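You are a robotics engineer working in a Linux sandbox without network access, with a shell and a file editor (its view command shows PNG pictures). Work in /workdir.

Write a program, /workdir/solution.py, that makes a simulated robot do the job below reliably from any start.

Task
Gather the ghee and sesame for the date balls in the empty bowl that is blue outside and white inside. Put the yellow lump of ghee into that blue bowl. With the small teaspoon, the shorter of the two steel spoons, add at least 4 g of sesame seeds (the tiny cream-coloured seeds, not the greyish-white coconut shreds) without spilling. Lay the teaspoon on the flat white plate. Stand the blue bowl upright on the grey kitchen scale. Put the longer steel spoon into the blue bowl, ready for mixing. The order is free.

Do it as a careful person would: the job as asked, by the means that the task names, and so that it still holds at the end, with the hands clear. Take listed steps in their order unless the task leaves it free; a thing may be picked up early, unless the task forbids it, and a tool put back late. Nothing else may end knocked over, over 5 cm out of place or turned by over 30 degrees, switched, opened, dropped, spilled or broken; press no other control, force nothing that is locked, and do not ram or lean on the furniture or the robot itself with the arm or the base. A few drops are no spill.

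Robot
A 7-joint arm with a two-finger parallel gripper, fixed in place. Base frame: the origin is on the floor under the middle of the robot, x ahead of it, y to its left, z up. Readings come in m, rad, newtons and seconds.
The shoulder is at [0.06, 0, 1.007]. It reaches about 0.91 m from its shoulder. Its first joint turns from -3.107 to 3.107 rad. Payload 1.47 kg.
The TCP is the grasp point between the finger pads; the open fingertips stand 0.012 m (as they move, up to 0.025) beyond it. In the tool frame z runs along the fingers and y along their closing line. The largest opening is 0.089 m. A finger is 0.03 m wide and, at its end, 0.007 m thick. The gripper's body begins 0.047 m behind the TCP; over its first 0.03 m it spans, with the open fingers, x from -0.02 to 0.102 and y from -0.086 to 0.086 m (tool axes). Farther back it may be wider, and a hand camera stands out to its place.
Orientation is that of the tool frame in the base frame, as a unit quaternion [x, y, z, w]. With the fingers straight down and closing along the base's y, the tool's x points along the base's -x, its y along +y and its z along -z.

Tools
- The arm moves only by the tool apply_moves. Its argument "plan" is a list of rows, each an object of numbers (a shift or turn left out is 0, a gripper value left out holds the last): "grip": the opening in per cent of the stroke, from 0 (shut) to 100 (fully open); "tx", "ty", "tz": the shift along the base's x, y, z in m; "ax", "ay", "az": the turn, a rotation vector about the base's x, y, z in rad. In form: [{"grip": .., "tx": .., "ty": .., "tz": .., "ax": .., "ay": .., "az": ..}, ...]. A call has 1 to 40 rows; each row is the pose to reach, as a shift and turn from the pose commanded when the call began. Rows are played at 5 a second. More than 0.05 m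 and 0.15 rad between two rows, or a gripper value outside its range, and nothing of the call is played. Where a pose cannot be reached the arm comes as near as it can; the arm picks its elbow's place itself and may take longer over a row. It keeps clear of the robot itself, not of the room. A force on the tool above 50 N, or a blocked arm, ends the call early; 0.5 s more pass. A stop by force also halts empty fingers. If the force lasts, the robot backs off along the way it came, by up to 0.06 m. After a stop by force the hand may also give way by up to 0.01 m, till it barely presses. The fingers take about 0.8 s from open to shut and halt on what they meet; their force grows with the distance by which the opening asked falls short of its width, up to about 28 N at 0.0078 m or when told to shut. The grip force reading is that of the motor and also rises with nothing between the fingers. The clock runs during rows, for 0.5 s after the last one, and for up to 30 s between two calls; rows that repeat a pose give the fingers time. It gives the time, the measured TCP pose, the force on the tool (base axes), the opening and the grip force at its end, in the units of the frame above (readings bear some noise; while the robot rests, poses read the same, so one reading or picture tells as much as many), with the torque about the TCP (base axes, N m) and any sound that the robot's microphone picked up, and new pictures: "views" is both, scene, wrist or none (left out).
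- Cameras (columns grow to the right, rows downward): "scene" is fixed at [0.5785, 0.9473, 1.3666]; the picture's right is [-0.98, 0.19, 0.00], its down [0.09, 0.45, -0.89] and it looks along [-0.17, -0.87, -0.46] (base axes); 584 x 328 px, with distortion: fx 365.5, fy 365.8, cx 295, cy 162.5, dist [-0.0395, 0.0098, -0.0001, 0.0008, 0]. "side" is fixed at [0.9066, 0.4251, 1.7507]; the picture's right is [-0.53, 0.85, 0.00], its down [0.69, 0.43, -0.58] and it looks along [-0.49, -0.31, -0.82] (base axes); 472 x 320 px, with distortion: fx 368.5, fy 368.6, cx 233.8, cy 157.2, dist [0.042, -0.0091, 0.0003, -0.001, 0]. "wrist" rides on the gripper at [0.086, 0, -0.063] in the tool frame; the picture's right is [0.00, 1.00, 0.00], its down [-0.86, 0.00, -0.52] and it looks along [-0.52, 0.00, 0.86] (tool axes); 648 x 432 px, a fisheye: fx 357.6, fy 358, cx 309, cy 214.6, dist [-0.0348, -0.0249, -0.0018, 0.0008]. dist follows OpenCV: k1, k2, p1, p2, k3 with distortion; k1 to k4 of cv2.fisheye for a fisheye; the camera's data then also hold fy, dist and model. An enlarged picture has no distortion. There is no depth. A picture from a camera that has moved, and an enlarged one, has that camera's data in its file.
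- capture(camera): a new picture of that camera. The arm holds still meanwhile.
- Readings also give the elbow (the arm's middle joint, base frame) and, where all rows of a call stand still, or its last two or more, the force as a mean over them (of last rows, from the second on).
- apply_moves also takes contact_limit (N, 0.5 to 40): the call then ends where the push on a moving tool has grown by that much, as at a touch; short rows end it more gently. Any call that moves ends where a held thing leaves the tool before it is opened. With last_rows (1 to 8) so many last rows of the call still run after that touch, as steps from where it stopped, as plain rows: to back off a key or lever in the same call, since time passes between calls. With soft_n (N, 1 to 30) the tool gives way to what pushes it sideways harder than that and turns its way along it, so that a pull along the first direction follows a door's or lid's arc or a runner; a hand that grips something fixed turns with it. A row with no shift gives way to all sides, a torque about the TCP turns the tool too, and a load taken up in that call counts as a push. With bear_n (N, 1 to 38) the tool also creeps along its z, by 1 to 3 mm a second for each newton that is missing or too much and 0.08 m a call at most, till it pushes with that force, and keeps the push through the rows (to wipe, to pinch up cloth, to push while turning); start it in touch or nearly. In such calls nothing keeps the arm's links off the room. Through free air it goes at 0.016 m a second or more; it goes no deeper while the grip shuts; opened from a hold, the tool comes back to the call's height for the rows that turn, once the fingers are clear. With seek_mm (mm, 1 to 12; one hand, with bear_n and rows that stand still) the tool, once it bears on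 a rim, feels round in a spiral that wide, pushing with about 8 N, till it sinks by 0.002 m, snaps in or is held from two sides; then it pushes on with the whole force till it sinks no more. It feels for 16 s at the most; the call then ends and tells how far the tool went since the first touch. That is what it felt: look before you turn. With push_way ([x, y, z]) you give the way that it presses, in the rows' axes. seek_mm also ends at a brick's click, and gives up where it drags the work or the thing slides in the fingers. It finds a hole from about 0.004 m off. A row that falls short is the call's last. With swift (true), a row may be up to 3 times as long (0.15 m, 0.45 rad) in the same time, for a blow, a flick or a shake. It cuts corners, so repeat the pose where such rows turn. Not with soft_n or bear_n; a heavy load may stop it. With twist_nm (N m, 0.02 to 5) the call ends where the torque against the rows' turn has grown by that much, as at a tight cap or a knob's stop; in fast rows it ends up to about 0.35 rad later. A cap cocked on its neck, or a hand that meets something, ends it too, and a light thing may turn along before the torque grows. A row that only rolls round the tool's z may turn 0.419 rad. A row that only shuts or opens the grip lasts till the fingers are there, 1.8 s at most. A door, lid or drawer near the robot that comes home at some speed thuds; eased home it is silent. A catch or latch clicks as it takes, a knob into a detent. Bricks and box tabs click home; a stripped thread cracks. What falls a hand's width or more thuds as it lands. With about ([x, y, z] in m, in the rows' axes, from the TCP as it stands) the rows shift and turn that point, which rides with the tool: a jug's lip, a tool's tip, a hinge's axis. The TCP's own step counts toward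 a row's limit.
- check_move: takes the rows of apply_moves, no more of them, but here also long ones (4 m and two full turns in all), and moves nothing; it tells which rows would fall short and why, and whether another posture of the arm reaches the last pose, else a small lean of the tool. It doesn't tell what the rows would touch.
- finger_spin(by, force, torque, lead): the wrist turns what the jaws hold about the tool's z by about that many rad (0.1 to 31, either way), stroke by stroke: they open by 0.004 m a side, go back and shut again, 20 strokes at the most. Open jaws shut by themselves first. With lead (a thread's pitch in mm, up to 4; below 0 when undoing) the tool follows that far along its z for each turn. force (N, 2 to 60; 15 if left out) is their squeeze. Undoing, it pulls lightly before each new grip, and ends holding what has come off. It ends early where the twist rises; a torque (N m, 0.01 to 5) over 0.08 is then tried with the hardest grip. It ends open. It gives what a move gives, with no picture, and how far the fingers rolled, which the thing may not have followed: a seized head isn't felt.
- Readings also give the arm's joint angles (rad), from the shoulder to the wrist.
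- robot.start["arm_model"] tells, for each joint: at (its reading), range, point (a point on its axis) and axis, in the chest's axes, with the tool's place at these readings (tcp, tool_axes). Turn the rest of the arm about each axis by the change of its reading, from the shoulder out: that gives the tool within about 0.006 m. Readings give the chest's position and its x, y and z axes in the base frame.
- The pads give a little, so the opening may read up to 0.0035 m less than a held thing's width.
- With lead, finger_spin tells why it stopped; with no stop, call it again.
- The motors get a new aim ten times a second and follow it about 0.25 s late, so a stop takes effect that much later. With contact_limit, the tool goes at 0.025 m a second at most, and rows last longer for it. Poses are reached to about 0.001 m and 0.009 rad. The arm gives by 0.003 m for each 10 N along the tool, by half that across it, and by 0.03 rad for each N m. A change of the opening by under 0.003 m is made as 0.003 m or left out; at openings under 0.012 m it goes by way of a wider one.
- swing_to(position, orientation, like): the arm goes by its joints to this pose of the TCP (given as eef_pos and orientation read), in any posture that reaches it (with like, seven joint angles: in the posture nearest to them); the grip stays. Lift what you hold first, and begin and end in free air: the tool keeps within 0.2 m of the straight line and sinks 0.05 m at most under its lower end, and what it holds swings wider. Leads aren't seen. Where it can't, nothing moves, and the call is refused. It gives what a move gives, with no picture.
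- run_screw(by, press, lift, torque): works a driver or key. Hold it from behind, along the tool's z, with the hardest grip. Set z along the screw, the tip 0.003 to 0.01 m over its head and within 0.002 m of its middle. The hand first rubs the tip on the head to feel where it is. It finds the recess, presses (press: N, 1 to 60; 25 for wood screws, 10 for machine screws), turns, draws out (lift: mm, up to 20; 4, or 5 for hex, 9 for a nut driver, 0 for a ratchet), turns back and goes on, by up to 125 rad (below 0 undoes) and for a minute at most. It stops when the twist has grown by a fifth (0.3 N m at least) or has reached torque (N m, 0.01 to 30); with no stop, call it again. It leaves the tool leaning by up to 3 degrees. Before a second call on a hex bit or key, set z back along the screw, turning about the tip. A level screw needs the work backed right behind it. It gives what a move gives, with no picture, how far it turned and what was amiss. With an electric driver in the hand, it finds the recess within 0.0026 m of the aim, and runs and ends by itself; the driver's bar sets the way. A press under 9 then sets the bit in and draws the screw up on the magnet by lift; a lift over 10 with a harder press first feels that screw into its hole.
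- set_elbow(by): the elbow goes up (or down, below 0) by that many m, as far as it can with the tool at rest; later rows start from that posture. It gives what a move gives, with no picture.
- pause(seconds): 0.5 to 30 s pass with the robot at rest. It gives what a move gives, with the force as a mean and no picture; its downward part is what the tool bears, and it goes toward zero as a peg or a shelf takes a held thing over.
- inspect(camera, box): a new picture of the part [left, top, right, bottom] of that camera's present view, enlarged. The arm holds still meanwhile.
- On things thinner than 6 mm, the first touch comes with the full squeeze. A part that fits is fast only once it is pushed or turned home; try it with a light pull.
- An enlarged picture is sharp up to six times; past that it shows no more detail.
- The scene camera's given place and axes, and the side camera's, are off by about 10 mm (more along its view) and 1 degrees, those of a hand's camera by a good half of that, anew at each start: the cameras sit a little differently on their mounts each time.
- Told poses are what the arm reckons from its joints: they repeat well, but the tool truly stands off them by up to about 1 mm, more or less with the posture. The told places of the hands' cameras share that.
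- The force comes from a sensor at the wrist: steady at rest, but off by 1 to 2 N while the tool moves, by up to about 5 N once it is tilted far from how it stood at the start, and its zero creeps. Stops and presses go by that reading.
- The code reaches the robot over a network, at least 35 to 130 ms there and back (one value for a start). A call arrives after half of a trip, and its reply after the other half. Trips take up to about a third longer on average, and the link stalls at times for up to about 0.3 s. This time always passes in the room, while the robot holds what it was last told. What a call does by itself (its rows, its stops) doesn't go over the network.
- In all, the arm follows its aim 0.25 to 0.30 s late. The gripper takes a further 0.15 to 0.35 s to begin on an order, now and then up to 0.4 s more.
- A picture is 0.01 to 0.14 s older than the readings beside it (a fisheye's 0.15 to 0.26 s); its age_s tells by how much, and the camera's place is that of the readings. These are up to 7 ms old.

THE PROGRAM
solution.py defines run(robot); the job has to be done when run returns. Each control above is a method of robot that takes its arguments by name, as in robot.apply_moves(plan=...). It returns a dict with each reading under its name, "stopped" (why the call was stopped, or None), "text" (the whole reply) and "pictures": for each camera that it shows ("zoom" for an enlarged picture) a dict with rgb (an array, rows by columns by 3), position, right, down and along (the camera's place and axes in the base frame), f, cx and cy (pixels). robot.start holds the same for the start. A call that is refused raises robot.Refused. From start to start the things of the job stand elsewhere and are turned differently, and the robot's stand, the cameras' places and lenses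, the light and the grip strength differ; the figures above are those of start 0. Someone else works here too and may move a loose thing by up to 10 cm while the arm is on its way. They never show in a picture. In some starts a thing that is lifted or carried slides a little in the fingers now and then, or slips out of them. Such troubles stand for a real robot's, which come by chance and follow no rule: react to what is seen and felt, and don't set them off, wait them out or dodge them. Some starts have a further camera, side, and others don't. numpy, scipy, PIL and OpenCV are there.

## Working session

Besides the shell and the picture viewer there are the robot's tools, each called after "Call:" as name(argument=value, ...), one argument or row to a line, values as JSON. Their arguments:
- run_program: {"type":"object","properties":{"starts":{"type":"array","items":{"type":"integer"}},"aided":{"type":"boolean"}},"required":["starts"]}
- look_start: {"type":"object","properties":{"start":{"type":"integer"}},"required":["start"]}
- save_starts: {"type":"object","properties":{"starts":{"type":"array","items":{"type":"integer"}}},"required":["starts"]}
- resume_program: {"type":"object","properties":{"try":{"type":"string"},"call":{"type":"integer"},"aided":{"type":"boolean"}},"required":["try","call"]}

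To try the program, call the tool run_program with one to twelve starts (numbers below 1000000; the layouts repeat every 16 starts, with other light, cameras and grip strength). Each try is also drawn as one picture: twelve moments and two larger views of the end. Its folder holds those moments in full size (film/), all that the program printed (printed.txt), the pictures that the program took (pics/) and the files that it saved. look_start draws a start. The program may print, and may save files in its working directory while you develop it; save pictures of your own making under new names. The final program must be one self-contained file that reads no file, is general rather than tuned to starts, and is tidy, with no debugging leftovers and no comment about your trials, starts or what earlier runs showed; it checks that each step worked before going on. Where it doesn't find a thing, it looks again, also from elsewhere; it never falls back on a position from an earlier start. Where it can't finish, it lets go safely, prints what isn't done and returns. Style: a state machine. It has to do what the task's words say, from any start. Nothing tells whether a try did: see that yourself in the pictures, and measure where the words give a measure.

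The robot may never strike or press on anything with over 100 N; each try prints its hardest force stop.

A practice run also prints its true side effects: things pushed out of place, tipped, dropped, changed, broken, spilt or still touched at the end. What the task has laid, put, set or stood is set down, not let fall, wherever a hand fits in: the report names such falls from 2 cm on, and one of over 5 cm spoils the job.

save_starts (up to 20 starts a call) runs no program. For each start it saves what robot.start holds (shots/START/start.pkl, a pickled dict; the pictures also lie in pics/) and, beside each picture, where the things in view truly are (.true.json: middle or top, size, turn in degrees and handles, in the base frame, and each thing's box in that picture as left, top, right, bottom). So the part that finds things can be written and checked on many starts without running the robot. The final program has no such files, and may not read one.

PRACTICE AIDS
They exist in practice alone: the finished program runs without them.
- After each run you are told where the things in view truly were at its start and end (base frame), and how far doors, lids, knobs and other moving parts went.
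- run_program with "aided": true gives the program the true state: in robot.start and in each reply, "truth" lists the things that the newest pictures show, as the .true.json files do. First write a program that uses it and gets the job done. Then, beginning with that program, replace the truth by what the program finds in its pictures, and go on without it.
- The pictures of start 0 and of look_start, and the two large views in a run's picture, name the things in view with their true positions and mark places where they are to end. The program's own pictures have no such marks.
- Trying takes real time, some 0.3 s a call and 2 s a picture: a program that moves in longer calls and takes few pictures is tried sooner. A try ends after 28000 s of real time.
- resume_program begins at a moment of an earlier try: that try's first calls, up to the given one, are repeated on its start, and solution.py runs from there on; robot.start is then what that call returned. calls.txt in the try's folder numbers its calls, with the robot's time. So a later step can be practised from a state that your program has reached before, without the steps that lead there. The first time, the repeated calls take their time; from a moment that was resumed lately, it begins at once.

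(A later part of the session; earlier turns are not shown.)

```bash
cd /workdir; cat dev/src/30_view.py dev/src/40_outline.py
```

```text
# ---------------------------------------------------------------- pictures

def slope_of(image, blur):
    smooth = cv2.GaussianBlur(image, (0, 0), blur)
    return np.dstack(np.gradient(smooth)[::-1]) * np.float32(blur + 0.5)


def lookup(image, pixels):
    grid = pixels.astype(np.float32).reshape(-1, pixels.shape[-2], 2)
    values = cv2.remap(image, grid, None, cv2.INTER_LINEAR)
    return values.reshape(pixels.shape[:-1] + image.shape[2:])


class View:
    """One picture of the hand camera; maps between points in the room and its pixels."""

    def __init__(self, picture, hand, gap, mount=np.eye(4), cast=np.ones(3)):
        self.picture, self.hand, self.gap = picture, hand, gap
        self.rgb = (picture["rgb"] / cast).astype(np.float32)
        axes = np.column_stack([picture[name] for name in ("right", "down", "along")])
        self.told = pose_of(picture["position"], Rotation.from_matrix(axes).as_matrix())
        self.pose = self.told @ mount
        self.focal = np.array([picture["f"], picture.get("fy", picture["f"])])
        self.centre = np.array([picture["cx"], picture["cy"]])
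        self.fisheye = picture.get("model") == "fisheye"
        self.shade = np.log(self.rgb.mean(axis=2) + 25)
        self.clear = self.clear_pixels()
        for finger in finger_points(gap, margin=0.002):
            self.hide(transform(hand, finger))
        self.slopes = {blur: slope_of(self.shade, blur) for blur in (0.8, 2.0)}

    def project(self, points):
        local = (np.asarray(points) - self.pose[:3, 3]) @ self.pose[:3, :3]
        across = np.linalg.norm(local[..., :2], axis=-1) + 1e-9
        angle = np.minimum(np.arctan2(across, local[..., 2]), 1.3)
        if self.fisheye:
            radius = angle * np.polyval(np.r_[self.picture["dist"][::-1], 1], angle ** 2)
        else:
            radius = np.tan(angle)
        return self.centre + self.focal * local[..., :2] * (radius / across)[..., None]

    def clear_pixels(self):
        """Where the picture shows the room rather than its own border or the lens's."""
        clear = np.zeros(self.shade.shape, np.float32)
        cv2.circle(clear, tuple(self.centre.astype(int)), int(0.92 * self.focal[0]), 1, -1)
        return cv2.erode(clear, np.ones((5, 5)), borderValue=0)

    def hide(self, points):
        """Pass over the part of the picture that a body round these points covers."""
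        pixels = np.clip(self.project(points), -4000, 4000).astype(np.int32)
        cv2.fillConvexPoly(self.clear, cv2.convexHull(pixels), 0)

    def without(self, edges):
        """A copy that passes over these closed lines of the room."""
        view = copy.copy(self)
        lines = [np.clip(self.project(edge), -4000, 4000).astype(np.int32) for edge in edges]
        view.clear = cv2.polylines(self.clear.copy(), lines, True, 0, 7)
        return view

    def sample(self, image, points):
        """The image's values where these points of the room appear."""
        return lookup(image, self.project(points))

    def sees(self, points):
        return self.sample(self.clear, points) > 0.99

    def colours(self, points):
        """The colours of those points that are in view."""
        return self.sample(self.rgb, points)[self.sees(points)]


class Grid:
    """A level square of points; sampling a view on it gives a picture from straight above."""

    def __init__(self, centre, half, step):
        self.step = step
        offsets = step * np.arange(-round(half / step), round(half / step) + 1)
        x, y = np.meshgrid(offsets, offsets)
        self.points = np.asarray(centre) + np.dstack([x, y, np.zeros_like(x)])


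def calibrate(views):
    """The camera's true seat on the hand: the one that makes the views agree on the worktop."""
    centre = np.mean([view.pose[:3, 3] for view in views], axis=0)
    grid = Grid(at_height(centre, COUNTER), 0.5, 0.0015)
    maps = []
    for view in views:
        shade = view.sample(view.shade, grid.points)
        bright = cv2.dilate(cv2.GaussianBlur(shade, (0, 0), 2), np.ones((7, 7))) > math.log(125)
        steep = np.linalg.norm(grid.points - view.pose[:3, 3], axis=2) < 1.45 * (
            view.pose[2, 3] - COUNTER)
        grain = cv2.GaussianBlur(shade, (0, 0), 1) - cv2.GaussianBlur(shade, (0, 0), 6)
        maps.append((grain, view.sees(grid.points) & steep & ~bright))
    size, play, matches = 13, 13, []
    for a, b in itertools.combinations(range(len(views)), 2):
        shared = cv2.erode((maps[a][1] & maps[b][1]).astype(np.uint8),
                           np.ones((2 * size + 1,) * 2), borderValue=0)
        for row, column in 18 * np.argwhere(shared[::18, ::18]):
            if min(row, column) < size + play or max(row, column) >= len(shared) - size - play:
                continue
            patch = maps[a][0][row - size:row + size + 1, column - size:column + size + 1]
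            field = maps[b][0][row - size - play:row + size + play + 1,
                               column - size - play:column + size + play + 1]
            likeness = cv2.matchTemplate(field, patch, cv2.TM_CCOEFF_NORMED)
            _, best, _, (x, y) = cv2.minMaxLoc(likeness)
            if best > 0.6 and 0 < min(x, y) and max(x, y) < 2 * play:
                shift = [x - play + peak_offset(likeness[y, x - 1:x + 2]),
                         y - play + peak_offset(likeness[y - 1:y + 2, x]), 0]
                point = grid.points[row, column]
                matches.append(((views[a], point), (views[b], point + grid.step * np.array(shift))))
    if len(matches) < 30:
        return None
    told = np.array([[view.told for view, _ in match] for match in matches])
    rays = np.array([[(point - view.pose[:3, 3]) @ view.pose[:3, :3] for view, point in match]
                     for match in matches])

    def mount(values):
        return pose_of(values[:3], rotation(values[3:]))

    def residuals(values):
        cameras = told @ mount(values)
        way = np.einsum("...ij,...j", cameras[..., :3, :3], rays)
        hits = cameras[..., :3, 3] + way * ((COUNTER - cameras[..., 2, 3]) / way[..., 2])[..., None]
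        prior = values / [0.03, 0.03, 0.03, 0.05, 0.05, 0.05]
        return np.r_[(hits[:, 0] - hits[:, 1])[:, :2].ravel() / 0.0006, prior]

    fit = least_squares(residuals, np.zeros(6), loss="soft_l1", x_scale=0.01)
    fit = least_squares(residuals, fit.x, loss="cauchy", x_scale=0.01)
    return mount(fit.x) if np.mean(np.abs(fit.fun) < 2) > 0.6 else None


def peak_offset(three):
    """Where a parabola through three neighbouring values has its top."""
    return 0.5 * (three[0] - three[2]) / min(three[0] - 2 * three[1] + three[2], -1e-9)


def colour_cast(views):
    """How the camera shows white, taken from the lightest surfaces that are not burnt out."""
    colours = np.vstack([view.rgb[::3, ::3].reshape(-1, 3) for view in views])
    colours = colours[colours.max(axis=1) < 245]
    white = np.median(colours[colours.min(axis=1) > np.percentile(colours.min(axis=1), 96)], axis=0)
    return white / white.mean()


# ---------------------------------------------------------------- outlines

Sighting = namedtuple("Sighting", "pose score")


class Outline:
    """The edge of a thing in its own frame, run round anticlockwise as seen from above.

    `lighter` tells that the thing is lighter than what lies round it, `least` how much of
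    the edge has to be in view for a full score, `rolls` the ways in which it may rest.
    """

    def __init__(self, corners, turns=1, lighter=True, least=0.5, count=120, rolls=(0,)):
        corners = np.vstack([corners, corners[:1]])
        length = np.r_[0, np.cumsum(np.linalg.norm(np.diff(corners, axis=0), axis=1))]
        stations = np.linspace(0, length[-1], count, endpoint=False)
        self.points, self.ahead = (
            np.column_stack([np.interp(s % length[-1], length, c) for c in corners.T])
            for s in (stations, stations + 0.001))
        self.turns, self.lighter, self.least, self.rolls = turns, lighter, least, rolls
        self.faint = 0.08 if lighter else 0.03
        self.steps = (0.002, 0.002, 0.0007 * (len(rolls) > 1), 0, 0, 0.03 * (turns > 1))

    def evidence(self, view, poses, blur=0.8):
        """For each pose and edge point: how well the picture shows it, and whether it could."""
        pixels, ahead = (view.project(sweep(poses, points)) for points in (self.points, self.ahead))
        along = ahead - pixels
        along /= np.linalg.norm(along, axis=-1, keepdims=True) + 1e-9
        slope = lookup(view.slopes[blur], pixels)
        inward = slope[..., 0] * along[..., 1] - slope[..., 1] * along[..., 0]
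        if not self.lighter:
            inward = np.abs(inward) - np.abs(np.sum(slope * along, axis=-1))
        clear = lookup(view.clear, pixels)
        return clear * inward / (np.linalg.norm(slope, axis=-1) + self.faint), clear

    def score(self, views, poses, blur=0.8):
        """The mean evidence; an edge that is mostly hidden counts for less."""
        shown, clear = np.mean([self.evidence(view, poses, blur) for view in views], axis=0)
        return shown.mean(axis=-1) / np.maximum(clear.mean(axis=-1), self.least)

    def fit(self, views, pose, steps, pivot=np.zeros(3)):
        """Climb to the best pose nearby. Steps: shifts along and turns about the own axes."""
        choices = [(-step, 0, step) if step else (0,) for step in steps]
        moves = np.array(list(itertools.product(*choices)))
        for scale, blur in ((1, 2.0), (0.5, 2.0), (0.25, 0.8), (0.12, 0.8), (0.06, 0.8)):
            nudges = np.tile(np.eye(4), (len(moves), 1, 1))
            nudges[:, :3, :3] = Rotation.from_rotvec(scale * moves[:, 3:]).as_matrix()
            nudges[:, :3, 3] = scale * moves[:, :3] + pivot - nudges[:, :3, :3] @ pivot
            for _ in range(5):
                scores = self.score(views, pose @ nudges, blur)
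                if scores.max() <= scores[len(moves) // 2]:
                    break
                pose = pose @ nudges[scores.argmax()]
        return Sighting(pose, float(self.score(views, pose)))

    def guesses(self, view, centre, half, count, lie=np.eye(3)):
        """Rough poses round a centre for the thing as it lies, turned any way; the best first."""
        step, size = 0.002, np.abs(self.points[:, :2]).max()
        points, ahead = self.points @ lie.T, self.ahead @ lie.T
        level = points[:, 2].mean()
        grid = Grid(centre + level * UP, half + size, step)
        ray = centre + level * UP - view.pose[:3, 3]
        slope = slope_of(view.sample(view.shade, grid.points), 0.8).view(np.complex64)[..., 0]
        slope *= view.sees(grid.points)
        shape = (cv2.getOptimalDFTSize(len(slope)),) * 2
        spectra = {power: fft2((slope / (np.abs(slope) + faint)) ** power, shape)
                   for power, faint in ((1, 0.08), (2, 0.03))}

        def correlate(cells, inward, power):
            stencil = np.zeros(shape, np.complex64)
            np.add.at(stencil, (cells.imag.astype(int), cells.real.astype(int)), inward ** power)
            return ifft2(spectra[power] * fft2(stencil).conj()).real[:len(slope), :len(slope)]

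        best, yaws = np.full(slope.shape, -np.inf), np.zeros(slope.shape)
        for yaw in np.linspace(0, 2 * math.pi, self.turns, endpoint=False):
            here, further = ((each @ attitude(yaw).T - np.outer(each[:, 2] - level, ray / ray[2]))
                             @ [1, 1j, 0] for each in (points, ahead))
            cells, inward = np.rint(here / step), 1j * np.exp(1j * np.angle(further - here))
            match = correlate(cells, inward, 1)
            if not self.lighter:
                match = 2 * np.abs(match) + correlate(cells, inward, 2)
            yaws[match > best] = yaw
            best = np.maximum(best, match)
        best[np.abs(grid.points - centre)[..., :2].max(axis=2) > half] = -np.inf
        for _ in range(count):
            cell = np.unravel_index(best.argmax(), best.shape)
            yield pose_of(grid.points[cell] - level * UP, attitude(yaws[cell]) @ lie)
            best[np.linalg.norm(grid.points - grid.points[cell], axis=2) < 0.3 * size] = -np.inf

    def settle(self, view, guess):
        """The best fit near a level pose, among the ways in which the thing may rest."""
        middle = self.points[:, 2].mean() * UP
        fits = [self.fit([view], guess @ pose_of(middle - axes @ middle, axes), self.steps)
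                for axes in (attitude(0, 0, roll) for roll in self.rolls)]
        return max(fits, key=lambda fit: fit.score + 0.6 * fit.pose[2, 2])

    def search(self, view, centre, half, count=3):
        """The likeliest level places round a centre, the best first."""
        found = [self.settle(view, guess) for guess in self.guesses(view, centre, half, count)]
        return sorted(found, key=lambda sighting: -sighting.score)


def ring(radius, height, count=72):
    angles = np.linspace(0, 2 * math.pi, count, endpoint=False)
    return np.array([radius * heading(angle) + height * UP for angle in angles])


def disc(radius, height):
    return np.vstack([ring(r, height, 48) for r in np.linspace(radius / 8, radius, 8)])
```

```bash
cd /workdir; cat dev/src/50_things.py
```

```text
# ---------------------------------------------------------------- the things

class Thing:
    """Something on the worktop. Its pose is where it was last seen, or None.

    `find` looks for it round a centre that lies at the height of its foot, `body` holds points
    on its surface and `clearance` tells how far points keep from it.
    """

    def __init__(self, name):
        self.name, self.pose = name, None

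    @property
    def position(self):
        return self.pose[:3, 3]

    def hide_in(self, view, pose):
        view.hide(transform(pose, 1.06 * self.body))

    def expected(self, sighting):
        """Whether it shows where it was last seen or left; there less evidence will do."""
        return self.pose is not None and apart(sighting.pose[:3, 3], self.position) < 0.015

    def find(self, view, centre, half):
        for sighting in self.outline.search(view, centre, half):
            if (sighting.score > 0.72 * self.convincing and self.expected(sighting)
                    or sighting.score > self.convincing and self.looks_right(view, *sighting)):
                return Sighting(pose_of(at_height(sighting.pose[:3, 3], centre[2]),
                                        sighting.pose[:3, :3]), sighting.score)
        return None


class Dish(Thing):
    convincing = 0.58

    def __init__(self, name, radius, height, floor):
        super().__init__(name)
        self.radius, self.height, self.floor = radius, height, floor
        self.outline = Outline(ring(radius, height + 0.0005), least=0.4)
        self.body = np.vstack([ring(share * radius, level * height, 16)
                               for share, level in ((0.5, 0), (0.7, 0.3), (0.85, 0.52), (1, 1))])

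    def clearance(self, points):
        local = points - self.position
        return np.maximum(np.hypot(local[..., 0], local[..., 1]) - self.radius,
                          local[..., 2] - self.height)

    def surface(self, points):
        """The height of its inside under each point, or the worktop's beside it."""
        share = np.linalg.norm((points - self.position)[..., :2], axis=-1) / self.radius
        wall = (self.height - self.floor) * np.maximum((share - 0.45) / 0.55, 0) ** 2
        return np.where(share < 1, self.position[2] + self.floor + wall, COUNTER)


class Plate(Dish):
    def __init__(self):
        super().__init__("plate", 0.100, 0.020, 0.005)

    def looks_right(self, view, pose, score):
        """White from its brim to well inside."""
        inner, brim = (view.colours(transform(pose, ring(r, 0.012))) for r in (0.055, 0.09))
        return min(len(inner), len(brim)) > 8 and np.median(inner) > 0.7 * np.median(brim) > 60


class BlueBowl(Dish):
    WHITE_RADIUS = 0.074

    def __init__(self):
        super().__init__("blue bowl", 0.075, 0.068, 0.009)
        self.outline = Outline(ring(self.WHITE_RADIUS, self.height + 0.0005), least=0.4)

    def looks_right(self, view, pose, score):
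        """Blue along its rim."""
        rings = transform(pose, [ring(r, self.height) for r in np.arange(0.072, 0.082, 0.001)])
        red, _, blue = np.moveaxis(view.sample(view.rgb, rings), -1, 0)
        blueness = ((blue - red) / (blue + red + 20)).max(axis=0)[view.sees(rings).all(axis=0)]
        return len(blueness) > 8 and np.percentile(blueness, 75) > 0.1


class SmallBowl(Dish):
    """One of the bowls of ingredients; `find` picks out the one with the sesame."""

    SEED_LEVEL = 0.040

    def __init__(self, name, pose=None):
        super().__init__(name, 0.058, 0.049, 0.03)
        self.pose, self.rivals = pose, []

    def creaminess(self, view, pose):
        """How evenly light and how warm the content shows, measured against the white rim."""
        content = view.colours(transform(pose, disc(0.036, self.SEED_LEVEL)))
        rim = view.colours(transform(pose, ring(0.055, self.height - 0.001)))
        if len(content) < 100 or len(rim) < 20:
            return 0.0
        content = content / np.percentile(rim, 80, axis=0)
        red, green, blue = np.median(content, axis=0)
        return np.percentile(content.mean(axis=1), 15) + min((red - blue) / green, 0.3)

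    def bowls(self, view, centre, half):
        """The small bowls round a centre, each scored by the creaminess of its content."""
        return [Sighting(rim.pose, 2.0 if self.expected(rim) else self.creaminess(view, rim.pose))
                for rim in self.outline.search(view, centre, half, count=9)
                if rim.score > (0.4 if self.expected(rim) else 0.58)
                and all(dish.clearance(rim.pose[:3, 3]) > 0
                        for dish in self.rivals if dish.pose is not None)]

    def find(self, view, centre, half):
        best = max(self.bowls(view, centre, half), key=lambda bowl: bowl.score, default=None)
        return best if best and best.score > 0.99 else None


class Scale(Thing):
    """Its x runs from the display toward the far end."""

    HALF = np.array([0.110, 0.085])
    height = 0.018
    PAN = np.array([0.015, 0.0, height])
    convincing = 0.5

    def __init__(self):
        super().__init__("scale")
        corners = ring(0.018, self.height, 32) @ attitude(0.01).T
        corners[:, :2] += np.sign(corners[:, :2]) * (self.HALF - 0.018)
        self.outline = Outline(corners, turns=90, least=0.35, count=160)

    def looks_right(self, view, pose, score):
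        """An even grey inside its edge."""
        top = view.colours(transform(pose, self.outline.points * [0.85, 0.85, 1]))
        return len(top) > 20 and np.ptp(np.median(top, axis=0)) < 0.2 * np.median(top)

    def find(self, view, centre, half):
        sighting = super().find(view, centre, half)
        if sighting is None:
            return None
        poses = [sighting.pose, sighting.pose @ pose_of(np.zeros(3), attitude(math.pi))]
        if self.pose is not None:
            return Sighting(max(poses, key=lambda p: p[:3, 0] @ self.pose[:3, 0]), sighting.score)
        panel = np.array([(x, y, self.height) for x in np.arange(-0.1, -0.06, 0.002)
                          for y in np.arange(-0.065, 0.065, 0.002)])
        ends = [view.colours(transform(pose, panel)) for pose in poses]
        if min(map(len, ends)) < 0.6 * len(panel):
            return None
        darkest = [np.percentile(end.mean(axis=1), 2) for end in ends]
        return Sighting(poses[np.argmin(darkest)], sighting.score)

    def clearance(self, points):
        local = (points - self.position) @ self.pose[:3, :3]
        return np.maximum((np.abs(local[..., :2]) - self.HALF).max(axis=-1),
                          local[..., 2] - self.height)

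    def surface(self, points):
        return COUNTER + self.height * (self.clearance(points * [1, 1, 0]) < 0)


class Ghee(Thing):
    RADIUS, HEIGHT = 0.028, 0.033

    def __init__(self):
        super().__init__("ghee")
        self.body = np.vstack([ring(self.RADIUS, 0, 12), ring(self.RADIUS, 0.015, 12),
                               ring(0.6 * self.RADIUS, self.HEIGHT, 12)])

    def find(self, view, centre, half):
        """A round patch of clear yellow and of the lump's size."""
        grid = Grid(centre + UP * self.HEIGHT / 2, half + 2 * self.RADIUS, 0.0015)
        colours = cv2.GaussianBlur(view.sample(view.rgb, grid.points), (0, 0), 1)
        red, green, blue = np.moveaxis(colours + 1, -1, 0)
        yellow = (blue < 0.78 * green) & (green > 0.76 * red) & (green > 60) & view.sees(grid.points)
        yellow = cv2.morphologyEx(yellow.astype(np.uint8), cv2.MORPH_CLOSE, np.ones((3, 3)))
        yellow = cv2.morphologyEx(yellow, cv2.MORPH_OPEN, np.ones((7, 7)))
        found = []
        for contour in cv2.findContours(yellow, cv2.RETR_EXTERNAL, cv2.CHAIN_APPROX_NONE)[0]:
            patch = cv2.fillConvexPoly(np.zeros_like(yellow), cv2.convexHull(contour), 1) > 0
            size = patch.sum() * grid.step ** 2 / (math.pi * self.RADIUS ** 2)
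            middle = at_height(grid.points[patch].mean(axis=0), centre[2])
            r, g, b = np.median(colours[patch], axis=0)
            pure = g > 100 and b < 0.72 * g and g - b > 0.655 * (r - b) and 0.55 < size < 1.7
            sighting = Sighting(pose_of(middle, np.eye(3)), min(size, 1 / size))
            if np.abs(middle - centre).max() < half and (
                    pure or sighting.score > 0.4 and self.expected(sighting)):
                found.append(sighting)
        return max(found, key=lambda sighting: sighting.score, default=None)


class Spoon(Thing):
    """Its x runs toward the tip, from the point under its middle where it lies on a top."""

    # Distance from the tip, half width and height of the edge, as shares of the length.
    EDGE = np.array([
        (0.000, 0.025, 0.064), (0.021, 0.054, 0.063), (0.057, 0.079, 0.062), (0.107, 0.098, 0.061),
        (0.164, 0.105, 0.061), (0.214, 0.099, 0.066), (0.264, 0.077, 0.072), (0.300, 0.049, 0.079),
        (0.321, 0.021, 0.084), (0.386, 0.016, 0.093), (0.460, 0.018, 0.087), (0.604, 0.024, 0.057),
        (0.746, 0.031, 0.029), (0.820, 0.033, 0.016), (0.929, 0.035, 0.014), (0.971, 0.032, 0.018),
        (0.993, 0.018, 0.021), (1.000, 0.004, 0.021)])
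    LEAN = 0.48
    convincing = 0.55

    def __init__(self, name, length, grip_share):
        super().__init__(name)
        self.length, self.grip_share, self.other = length, grip_share, None
        left = length * (self.EDGE * [-1, 1, 1] + [0.5, 0, 0]) * [0.996, 1, 1] - [0, 0.0003, 0]
        corners = np.vstack([left, left[::-1] * [1, -1, 1]])
        self.outline = Outline(corners, turns=120, lighter=False, least=0.6, rolls=(0, -0.25, 0.25))
        self.held_outline = Outline(corners, lighter=False, least=0.3, count=200)
        in_head = self.outline.points[:, 0] > self.spine(0.31)[0]
        self.head, self.handle = self.outline.points[in_head], self.outline.points[~in_head]
        self.tip = self.spine(0)
        self.body = np.vstack([self.outline.points[::4], self.spine(0.18) * [1, 1, 0]])

    def spine(self, share):
        """The point on the middle line at this share of the length from the tip."""
        return self.length * np.array(
            [0.5 - share, 0, np.interp(share, self.EDGE[:, 0], self.EDGE[:, 2])])

    def tones(self, view, pose):
        """For points all over its hollow: how light and cream-coloured they show."""
        middle = self.spine(0.16)
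        hollow = np.vstack([middle + (self.head - middle) * math.sqrt(share)
                            for share in np.linspace(0.02, 0.7, 14)])
        return view.sample(cv2.GaussianBlur(view.rgb, (0, 0), 1.5), transform(pose, hollow)) @ [1, 1, -1]

    def leans_in(self, view, bowl):
        """Whether it shows with its head down in the bowl and its handle over the rim."""
        middle = bowl.position + 0.05 * UP
        for guess in self.outline.guesses(view, middle, 0.06, 2, attitude(0, self.LEAN)):
            pose, score = self.outline.fit([view], guess, (0.002, 0.002, 0.004, 0.08, 0.04, 0.02))
            if score > 0.4 and apart(transform(pose, self.spine(0.16)), middle) < 0.04:
                return True
        return False

    def find_tumbled(self, views, centre, half):
        """Its pose from several views at once, be it tilted, on its edge or up in a bowl."""
        lies = [(pitch, roll, 0.005 + 0.4 * self.length * abs(pitch) + 0.006 * abs(roll))
                for pitch in (-0.25, 0, 0.25) for roll in (-1.4, 0, 1.4)]
        lies += [(pitch, 0, 0.045) for pitch in (-0.45, -0.2, 0, 0.2, 0.45)]
        turns = np.array([attitude(0, pitch, roll) for pitch in np.linspace(-0.15, 0.15, 7)
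                          for roll in np.linspace(-0.4, 0.4, 5)])
        starts = []
        for view, (pitch, roll, height) in itertools.product(views, lies):
            place = at_height(centre, COUNTER + height)
            guess = next(self.outline.guesses(view, place, half, 1, attitude(0, pitch, roll)))
            ray = guess[:3, 3] - view.pose[:3, 3]
            poses = np.array([pose_of(guess[:3, 3] + depth * ray, guess[:3, :3] @ turn)
                              for depth in np.linspace(-0.08, 0.08, 13) for turn in turns])
            scores = self.outline.score(views, poses, 2.0)
            starts.append(Sighting(poses[scores.argmax()], scores.max()))
        starts.sort(key=lambda start: -start.score)
        fits = [self.outline.fit(views, start.pose, (0.002, 0.002, 0.002, 0.15, 0.04, 0.03))
                for start in starts[:5]]
        return max(fits, key=lambda fit: fit.score)

    def hide_in(self, view, pose):
        for part in (self.head, self.handle):
            view.hide(transform(pose, part * [1.03, 1.2, 1]))

    def looks_right(self, view, pose, score):
        """With its head in view, steel grey, and no better seen as the other spoon."""
        if view.sees(transform(pose, self.head)).mean() < 0.6:
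            return False
        steel = view.colours(transform(pose, [self.spine(s) for s in np.linspace(0.1, 0.95, 30)]))
        if len(steel) < 5 or np.ptp(np.median(steel, axis=0)) > 0.4 * np.median(steel):
            return False
        outward = np.cross(self.outline.ahead - self.outline.points, UP) / 0.001
        ground = view.colours(transform(pose, self.outline.points + 0.007 * outward))
        dark, light = np.percentile(ground.mean(axis=1) + 25, (20, 80))
        if score < 0.64 and light > 2 * dark:
            return False
        return self.other.outline.search(view, pose[:3, 3], 0.04, count=1)[0].score < score
```

```bash
cd /workdir; cat dev/src/60_kitchen.py dev/src/70_hand.py
```

```text
# ---------------------------------------------------------------- looking round

class Eye:
    """The hand camera."""

    def __init__(self, arm):
        self.arm = arm
        self.mount, self.cast = np.eye(4), np.ones(3)
        self.seat = inverse(arm.pose) @ self.view(arm.robot.start["pictures"]["wrist"]).pose

    def view(self, picture):
        return View(picture, self.arm.pose, self.arm.gap, self.mount, self.cast)

    def look(self):
        return self.view(self.arm.robot.capture(camera="wrist")["pictures"]["wrist"])

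    def look_from_above(self, point, distance, twist=0.0, slant=0.0):
        """Take the empty hand to where the camera faces the point, and look.

        With no slant the camera looks straight down, as far as the arm's reach allows.
        """
        for pitch in sorted((0.05, 0.2, 0.35, 0.54, 0.7, 0.85, 1.0),
                            key=lambda pitch: abs(pitch - 0.54 - slant)):
            axes = hand_axes(self.arm.kin.azimuth(point) + twist, pitch)
            pose = pose_of(point - axes @ (self.seat[:3, 3] + distance * self.seat[:3, 2]), axes)
            if self.arm.kin.reaches(pose):
                self.arm.travel(pose, STROKE)
                break
        return self.look()

    def calibrate(self, views):
        """Learn the camera's seat and colour cast; returns the views set right."""
        mount = calibrate(views)
        if mount is not None:
            self.mount = mount
        self.cast = colour_cast(views)
        return [View(view.picture, view.hand, view.gap, self.mount, self.cast) for view in views]


class Kitchen:
    """What is known of the worktop: where things stand, and what room they leave."""

    # Views of the worktop: the azimuth and distance from the shoulder of the point looked at,
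    # the hand's twist and the camera's distance. Two low ones pin down the camera's seat.
    NEAR_VIEWS = ((1.0, 0.53, 0.0, 0.42), (0.65, 0.50, 1.2, 0.42), (0.3, 0.50, -1.2, 0.42),
                  (-0.05, 0.55, 0.0, 0.42))
    LOW_VIEWS = ((0.5, 0.50, 1.5, 0.22), (0.5, 0.50, -1.5, 0.22))
    FAR_VIEWS = ((-0.45, 0.55, 0.0, 0.42), (0.05, 0.70, 0.5, 0.42), (0.5, 0.38, 0.0, 0.42),
                 (0.5, 0.68, -0.5, 0.42), (0.9, 0.70, 0.0, 0.42), (1.3, 0.50, 0.0, 0.42))

    def __init__(self, eye):
        self.eye = eye
        self.plate, self.bowl, self.scale, self.ghee = Plate(), BlueBowl(), Scale(), Ghee()
        self.sesame = SmallBowl("sesame")
        self.teaspoon = Spoon("teaspoon", 0.140, grip_share=0.585)
        self.long_spoon = Spoon("long spoon", 0.189, grip_share=0.5)
        self.teaspoon.other, self.long_spoon.other = self.long_spoon, self.teaspoon
        self.sesame.rivals = [self.plate, self.bowl]
        self.other_bowls = []

    def view_over(self, azimuth, reach, twist, distance):
        point = at_height(self.eye.arm.kin.shoulder + reach * heading(azimuth), COUNTER)
        return self.eye.look_from_above(point, distance, twist)

    def survey(self):
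        """Look over the worktop and note where each thing shows best."""
        places = self.NEAR_VIEWS[:2] + self.LOW_VIEWS + self.NEAR_VIEWS[2:]
        views = self.eye.calibrate([self.view_over(*place) for place in places])
        for thing in (self.plate, self.scale, self.bowl, self.ghee, self.teaspoon, self.long_spoon):
            sightings = [self.sight(thing, view, view.pose[:3, 3], 0.3) for view in views]
            best = max(filter(None, sightings), key=lambda s: s.score, default=None)
            thing.pose = best.pose if best else None
        self.sort_bowls(views)

    def sort_bowls(self, views):
        """Note the small bowls in these views and look closely into the creamiest for sesame."""
        self.sesame.pose, self.other_bowls = None, []
        bowls = [bowl for view in views
                 for bowl in self.sesame.bowls(view, at_height(view.pose[:3, 3], COUNTER), 0.3)]
        for pose, _ in sorted(bowls, key=lambda bowl: -bowl.score):
            if all(apart(pose[:3, 3], bowl.position) > 0.08 for bowl in self.other_bowls):
                self.other_bowls.append(SmallBowl("small bowl", pose))
        for bowl in self.other_bowls[:3]:
            view = self.eye.look_from_above(bowl.position, 0.26)
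            sighting = self.sight(self.sesame, view, bowl.position, 0.1)
            if sighting:
                self.sesame.pose = sighting.pose
                self.other_bowls.remove(bowl)
                return True
        return False

    def dishes(self):
        known = [dish for dish in (self.plate, self.bowl, self.sesame) if dish.pose is not None]
        return known + [bowl for bowl in self.other_bowls
                        if all(dish.clearance(bowl.position) > 0 for dish in known)]

    def obstacles(self, spare=()):
        return [thing for thing in self.dishes() + [self.scale]
                if thing.pose is not None and thing not in spare]

    def dishes_under(self, thing):
        return [dish for dish in self.dishes() if self.holds(dish, thing, dish.radius)]

    def surface(self, points):
        """The height of the worktop, or of what stands on it, under each point."""
        heights = np.full(points.shape[:-1], COUNTER)
        for thing in self.obstacles():
            heights = np.maximum(heights, thing.surface(points))
        return heights

    def edges(self):
        return [transform(thing.pose, thing.outline.points) for thing in self.obstacles()]

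    def knows_places(self):
        return all(t.pose is not None for t in (self.plate, self.bowl, self.sesame, self.scale))

    def holds(self, base, thing, within):
        """Whether the thing was last seen this near to the middle of the base."""
        return (base.pose is not None and thing.pose is not None
                and apart(thing.position, base.position) < within)

    def ghee_offset(self, bowl):
        """Where the ghee lies from the middle of a bowl, as seen from above, if it is in there."""
        inside = self.holds(bowl, self.ghee, 0.05)
        return at_height(self.ghee.position - bowl.position, 0) if inside else np.zeros(3)

    def support(self, thing, point):
        """The height of what the thing would stand on at this point."""
        if isinstance(thing, (Ghee, Spoon)):
            for dish in (self.plate, self.bowl):
                if dish.pose is not None and apart(point, dish.position) < 0.6 * dish.radius:
                    return dish.position[2] + dish.floor
        if thing is not self.scale and self.scale.pose is not None:
            if self.scale.clearance(at_height(point, COUNTER)) < 0:
                return COUNTER + self.scale.height
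        return COUNTER

    def sight(self, thing, view, point, half):
        """Find a thing that stands level, at the height of what it stands on there."""
        if isinstance(thing, Spoon):
            view = view.without(self.edges())
        height = self.support(thing, point) if half < 0.2 else COUNTER
        sighting = thing.find(view, at_height(point, height), half)
        if sighting:
            found = sighting.pose[:3, 3]
            if abs(self.support(thing, found) - height) > 0.002:
                sighting = thing.find(view, at_height(found, self.support(thing, found)), 0.03)
        if sighting and isinstance(thing, Spoon):
            body = transform(sighting.pose, thing.body)
            if np.max(self.surface(body) - body[:, 2]) > 0.005:
                return None
        return sighting

    def spot(self, thing, view, half=0.13):
        """Look for a thing near its last place. Returns whether it was seen."""
        sighting = self.sight(thing, view, thing.position, half)
        if sighting:
            thing.pose = sighting.pose
        return bool(sighting)

    def seek(self, thing, near=None):
        """Look for a thing with the empty hand: over its likeliest place, then everywhere."""
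        if thing.pose is not None:
            near = thing.position
        if thing is self.sesame:
            found = any(self.sort_bowls([self.view_over(*place) for place in places])
                        for places in (self.NEAR_VIEWS, self.FAR_VIEWS))
        else:
            sighting = next(filter(None, self.sightings(thing, near)), None)
            found, thing.pose = bool(sighting), sighting and sighting.pose
        if not found:
            raise Trouble(f"the {thing.name} is nowhere to be seen")

    def sightings(self, thing, near):
        """What closer looks show of a thing: at its likeliest place, then wherever it may be."""
        if near is not None:
            yield self.look_closely(thing, near)
        for place in self.NEAR_VIEWS + self.FAR_VIEWS:
            view = self.view_over(*place)
            glimpse = thing.find(view, at_height(view.pose[:3, 3], COUNTER), 0.3)
            if glimpse:
                yield self.look_closely(thing, glimpse.pose[:3, 3])
        if isinstance(thing, Spoon):
            yield from (self.look_closely(thing, dish.position) for dish in self.obstacles())

    def look_closely(self, thing, point):
        """Look from above and from three sides; the views together show a spoon that has tumbled."""
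        views = []
        for twist, slant in ((0.0, 0.0), (1.1, -0.5), (0.0, 0.45), (-1.1, -0.5)):
            views.append(self.eye.look_from_above(point, 0.3, twist, slant))
            sighting = self.sight(thing, views[-1], point, 0.16)
            if sighting:
                return sighting
        if isinstance(thing, Spoon):
            sighting = thing.find_tumbled([view.without(self.edges()) for view in views[1:]], point, 0.1)
            other = thing.other.pose
            if sighting.score > 0.4 and (other is None or pose_error(sighting.pose, other)[0] > 0.03):
                return sighting
        return None

    def rests_on(self, thing, base, within):
        """Look afresh at both: whether the thing lies this near to the middle of its base."""
        inward = -0.05 * heading(self.eye.arm.kin.azimuth(base.position))
        view = self.eye.look_from_above(base.position + inward, 0.32)
        if self.spot(thing, view):
            thing.hide_in(view, thing.pose)
        else:
            self.seek(thing)
        if not self.spot(base, view):
            self.seek(base)
        return self.holds(base, thing, within)

    def leans_in(self, spoon, bowl):
        """Look afresh, from up to three sides: whether the spoon leans in the bowl."""
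        for twist in (0.0, 1.0, -1.0):
            view = self.eye.look_from_above(bowl.position, 0.33, twist)
            if self.spot(bowl, view) and spoon.leans_in(view, bowl):
                return True
        return False

    def clearance(self, points, spare=()):
        """How far these points keep from the dishes and the scale, but for those spared."""
        return min((thing.clearance(points).min() for thing in self.obstacles(spare)), default=1.0)

    def headroom(self, points, spare):
        """How far each set of points has to rise to pass over the worktop and the things near it."""
        floor = np.full(points.shape[:-1], COUNTER + 0.003)
        for thing in self.obstacles(spare):
            near = thing.clearance(points * [1, 1, 0]) < 0.018
            floor = np.maximum(floor, near * (thing.position[2] + thing.height))
        return np.max(floor + 0.026 - points[..., 2], axis=-1)


# ---------------------------------------------------------------- taking and carrying

class Hand:
    """Takes, carries and sets down one thing at a time."""

    def __init__(self, arm, eye, kitchen):
        self.arm, self.kin, self.eye, self.kitchen = arm, arm.kin, eye, kitchen
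        self.load = None
        self.seat = None
        self.origin = None
        self.seeds = False
        self.grasps_tried = []

    def holding_at(self, pose):
        """The tool's pose that brings the load to this pose."""
        return pose @ inverse(self.seat)

    def facing(self, facing, place):
        """The tool's pose that brings the load to a place, turned only about the vertical."""
        axes = attitude(facing - hand_angles(self.arm.pose[:3, :3])[0]) @ self.load_pose[:3, :3]
        return self.holding_at(pose_of(place, axes))

    @property
    def load_pose(self):
        return self.arm.pose @ self.seat

    def choose(self, options, gap, spare=(), usable=bool):
        """From (cost, poses) options the cheapest that the arm can follow.

        Those that leave the hand little room cost more, and so do grasps that were tried before.
        """
        points = hand_points(gap)

        def cost(option):
            price, poses = option
            room = self.kitchen.clearance(np.vstack([transform(p, points) for p in poses]), spare)
            turn = pose_error(self.arm.pose, poses[0])[1]
            repeats = sum(np.all(np.less(pose_error(poses[-1], grasp), (0.009, 0.08)))
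                          for grasp in self.grasps_tried)
            return price + 400 * max(0.004 - room, 0) + 0.1 * min(turn, 0.5) + 0.7 * repeats

        for _, poses in sorted(options, key=cost):
            if self.kin.passes(*poses) and usable(poses):
                return poses
        raise Trouble("the place is out of reach")

    def approach(self, thing, plan):
        """Hover over a thing and look, till it stays where it was seen. Returns the grasp."""
        if thing.pose is None:
            self.kitchen.seek(thing)
        for _ in range(4):
            self.arm.travel(plan()[0], STROKE)
            if not self.kitchen.spot(thing, self.eye.look()):
                place = thing.position
                self.kitchen.seek(thing)
                if apart(thing.position, place) > 0.012:
                    continue
                self.arm.travel(plan()[0], STROKE)
            hover, grasp = plan()
            distance, angle = pose_error(self.arm.pose, hover)
            if distance < 0.035 and angle < 0.35:
                self.grasps_tried.append(grasp)
                return grasp
        raise Trouble(f"the {thing.name} was not where it had been seen")

    def reach_in(self, grasp, gap, slack=0.004):
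        """Go down to a grasp; a touch may come only within the slack of its end."""
        self.arm.grip(gap)
        self.arm.move(drawn_back(grasp, 0.065))
        if self.arm.feel(grasp, force=3.5) and pose_error(self.arm.pose, grasp)[0] > slack:
            raise Trouble("the fingers met something on their way down")

    def take(self, thing):
        """Count the thing between the fingers as the load, and lift it a little."""
        self.load, self.seat = thing, inverse(self.arm.pose) @ thing.pose
        self.origin = self.out_from_under()
        self.arm.move(self.origin, self.kin.raised(self.origin, self.origin[2, 3] + 0.028), speed=0.06)

    def bulk(self):
        """Points on the hand and on its load, in the tool frame."""
        return np.vstack([transform(self.seat, self.load.body), hand_points(self.arm.gap)])

    def out_from_under(self):
        """The nearest pose at this height from which the load rises past the dishes' rims."""
        kitchen, points = self.kitchen, transform(self.arm.pose, self.bulk())
        bases = kitchen.dishes_under(self.load) + [kitchen.scale]
        for distance, way in itertools.product(np.arange(0, 0.065, 0.005), ring(1, 0, 16)):
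            if kitchen.clearance(points + distance * way, bases) > 0.002:
                return shifted(self.arm.pose, distance * way + min(distance, 0.002) * UP)
        return self.arm.pose

    def look_past_load(self):
        """A view with the load blanked out, after a check of how a bare spoon sits."""
        view = self.eye.look()
        if self.holds_spoon_by_edges() and not self.seeds:
            self.track_spoon(view)
        self.load.hide_in(view, self.load_pose)
        return view

    def route(self, end):
        """Waypoints to a pose that keep the load low: round the dishes rather than over them."""
        start, bulk, shares, options = self.arm.pose, self.bulk(), np.linspace(0, 1, 17), []
        aside = heading(bearing(end[:3, 3] - start[:3, 3]) + math.pi / 2)
        for delay in (0.0, 0.4, 0.7):
            straight = np.array([self.kin.between(start, end, share, delay) for share in shares])
            for swerve, bulge in itertools.product(np.linspace(-0.12, 0.12, 13), (0.6, 1.0, 1.7)):
                way = straight.copy()
                way[:, :3, 3] += np.outer(swerve * np.sin(math.pi * shares ** bulge), aside)
                heights = way[:, 2, 3] + self.kitchen.headroom(sweep(way, bulk), [self.load])
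                way[:, 2, 3] = maximum_filter1d(heights, 3)
                drop = (way @ self.seat)[:, 2, 3] - COUNTER
                options.append((np.mean(drop ** 2) + 0.002 * abs(swerve), [*way, end]))
        ways = [way for _, way in sorted(options, key=lambda option: option[0])]
        reachable = next((way for way in ways if self.kin.reaches(*way)), None)
        return reachable or [self.kin.raised(pose, COUNTER) for pose in ways[0]]

    def carry(self, end, speed=0.12):
        if pose_error(self.arm.pose, end)[0] < 0.02:
            self.arm.move(end, speed=speed)
        else:
            self.arm.move(*self.route(end), speed=speed, turn_speed=0.5)

    def bring(self, target, plan):
        """Carry the load to the first of the planned poses and look at the target from there,
        till both stay as they were seen. Returns the poses, set right by the last look."""
        for _ in range(4):
            place, seat = target.position, self.seat
            poses = plan()
            self.carry(poses[0])
            self.check_target(target)
            if apart(target.position, place) < 0.01 and pose_error(self.seat, seat)[1] < 0.1:
                return [shifted(self.holding_at(pose @ seat), target.position - place)
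                        for pose in poses]
        raise Trouble(f"the {target.name} was not where it had been seen")

    def check_target(self, target):
        """Find the target past the load; from higher up and nearer the robot if need be."""
        for _ in range(4):
            view = self.look_past_load()
            if self.kitchen.spot(target, view):
                return view
            inward = -0.03 * heading(self.kin.azimuth(self.arm.position))
            higher = self.kin.raised(shifted(self.arm.pose, inward), self.arm.position[2] + 0.045)
            self.arm.move(higher, speed=0.06)
        target.pose = None
        raise Trouble(f"the {target.name} is not where it was")

    def set_down(self, pose, force, overshoot=0.008):
        """Lower the load till it rests. One that has slid in the fingers touches early."""
        if self.arm.position[2] > pose[2, 3] + 0.035:
            self.arm.move(shifted(pose, 0.03 * UP), speed=0.06)
        for push in (force, force + 1):
            self.arm.feel(shifted(pose, -overshoot * UP), force=push, speed=0.015)
            if self.arm.position[2] < pose[2, 3] + 0.008:
                break
        if self.arm.position[2] > pose[2, 3] + 0.027:
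            raise Trouble(f"the {self.load.name} met something before it was down")

    def let_go(self, opening=0.016):
        """Open the fingers a little and draw them back."""
        self.load.pose, self.load = self.load_pose, None
        self.arm.grip(self.arm.gap + opening)
        self.arm.move(drawn_back(self.arm.pose, 0.06), speed=0.08)

    def track_spoon(self, view):
        """Find how the spoon now sits in the fingers. Returns whether it shows there."""
        outline, before, slides = self.load.held_outline, self.load_pose, []
        pinch = transform(inverse(self.seat), [0, 0, 0.017])
        for along, down, pitch in itertools.product(
                np.arange(-0.018, 0.019, 0.002), (0, 0.003), np.arange(-0.4, 0.81, 0.04)):
            axes = attitude(0, pitch)
            slides.append(before @ pose_of(pinch + axes @ ([along, 0, -down] - pinch), axes))
        likeliest = np.argsort(-outline.score([view], np.array(slides), 2.0))[:4]
        fits = [outline.fit([view], slides[k], (0.002, 0.0005, 0.0007, 0, 0.04, 0.03), pinch)
                for k in likeliest]
        fits.append(outline.fit([view], before, (0.0005, 0.0003, 0, 0, 0.01, 0.01), pinch))

        def credit(fit):
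            slip = np.linalg.norm(transform(fit.pose - before, pinch))
            return fit.score - 8 * slip - 0.25 * pose_error(fit.pose, before)[1]

        best = max(fits, key=credit)
        if best.score > 0.33:
            self.seat = inverse(self.arm.pose) @ best.pose
        return best.score > 0.33

    def holds_load(self):
        return self.load is not None and self.arm.gap > 0.0012 and self.arm.squeeze > 0.8

    def holds_spoon_by_edges(self):
        return isinstance(self.load, Spoon) and self.arm.gap > 0.0045

    def put_back(self):
        """Set the load down where it was taken."""
        self.carry(self.kin.raised(self.origin, self.origin[2, 3] + 0.03))
        self.arm.move(shifted(self.origin, 0.015 * UP), speed=0.06)
        self.put_down_here()

    def put_down_here(self):
        depth = transform(self.load_pose, self.load.body)[:, 2].min() - COUNTER + 0.005
        self.arm.feel(shifted(self.arm.pose, -depth * UP), force=3.0)
        self.let_go()

    def come_free(self):
        """Take the empty hand up and away."""
        self.load, self.seeds = None, False
        self.arm.grip(max(self.arm.gap + 0.012, 0.02))
        if self.arm.position[2] < COUNTER + 0.1:
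            self.arm.move(self.kin.raised(drawn_back(self.arm.pose, 0.05), COUNTER), speed=0.08)
```

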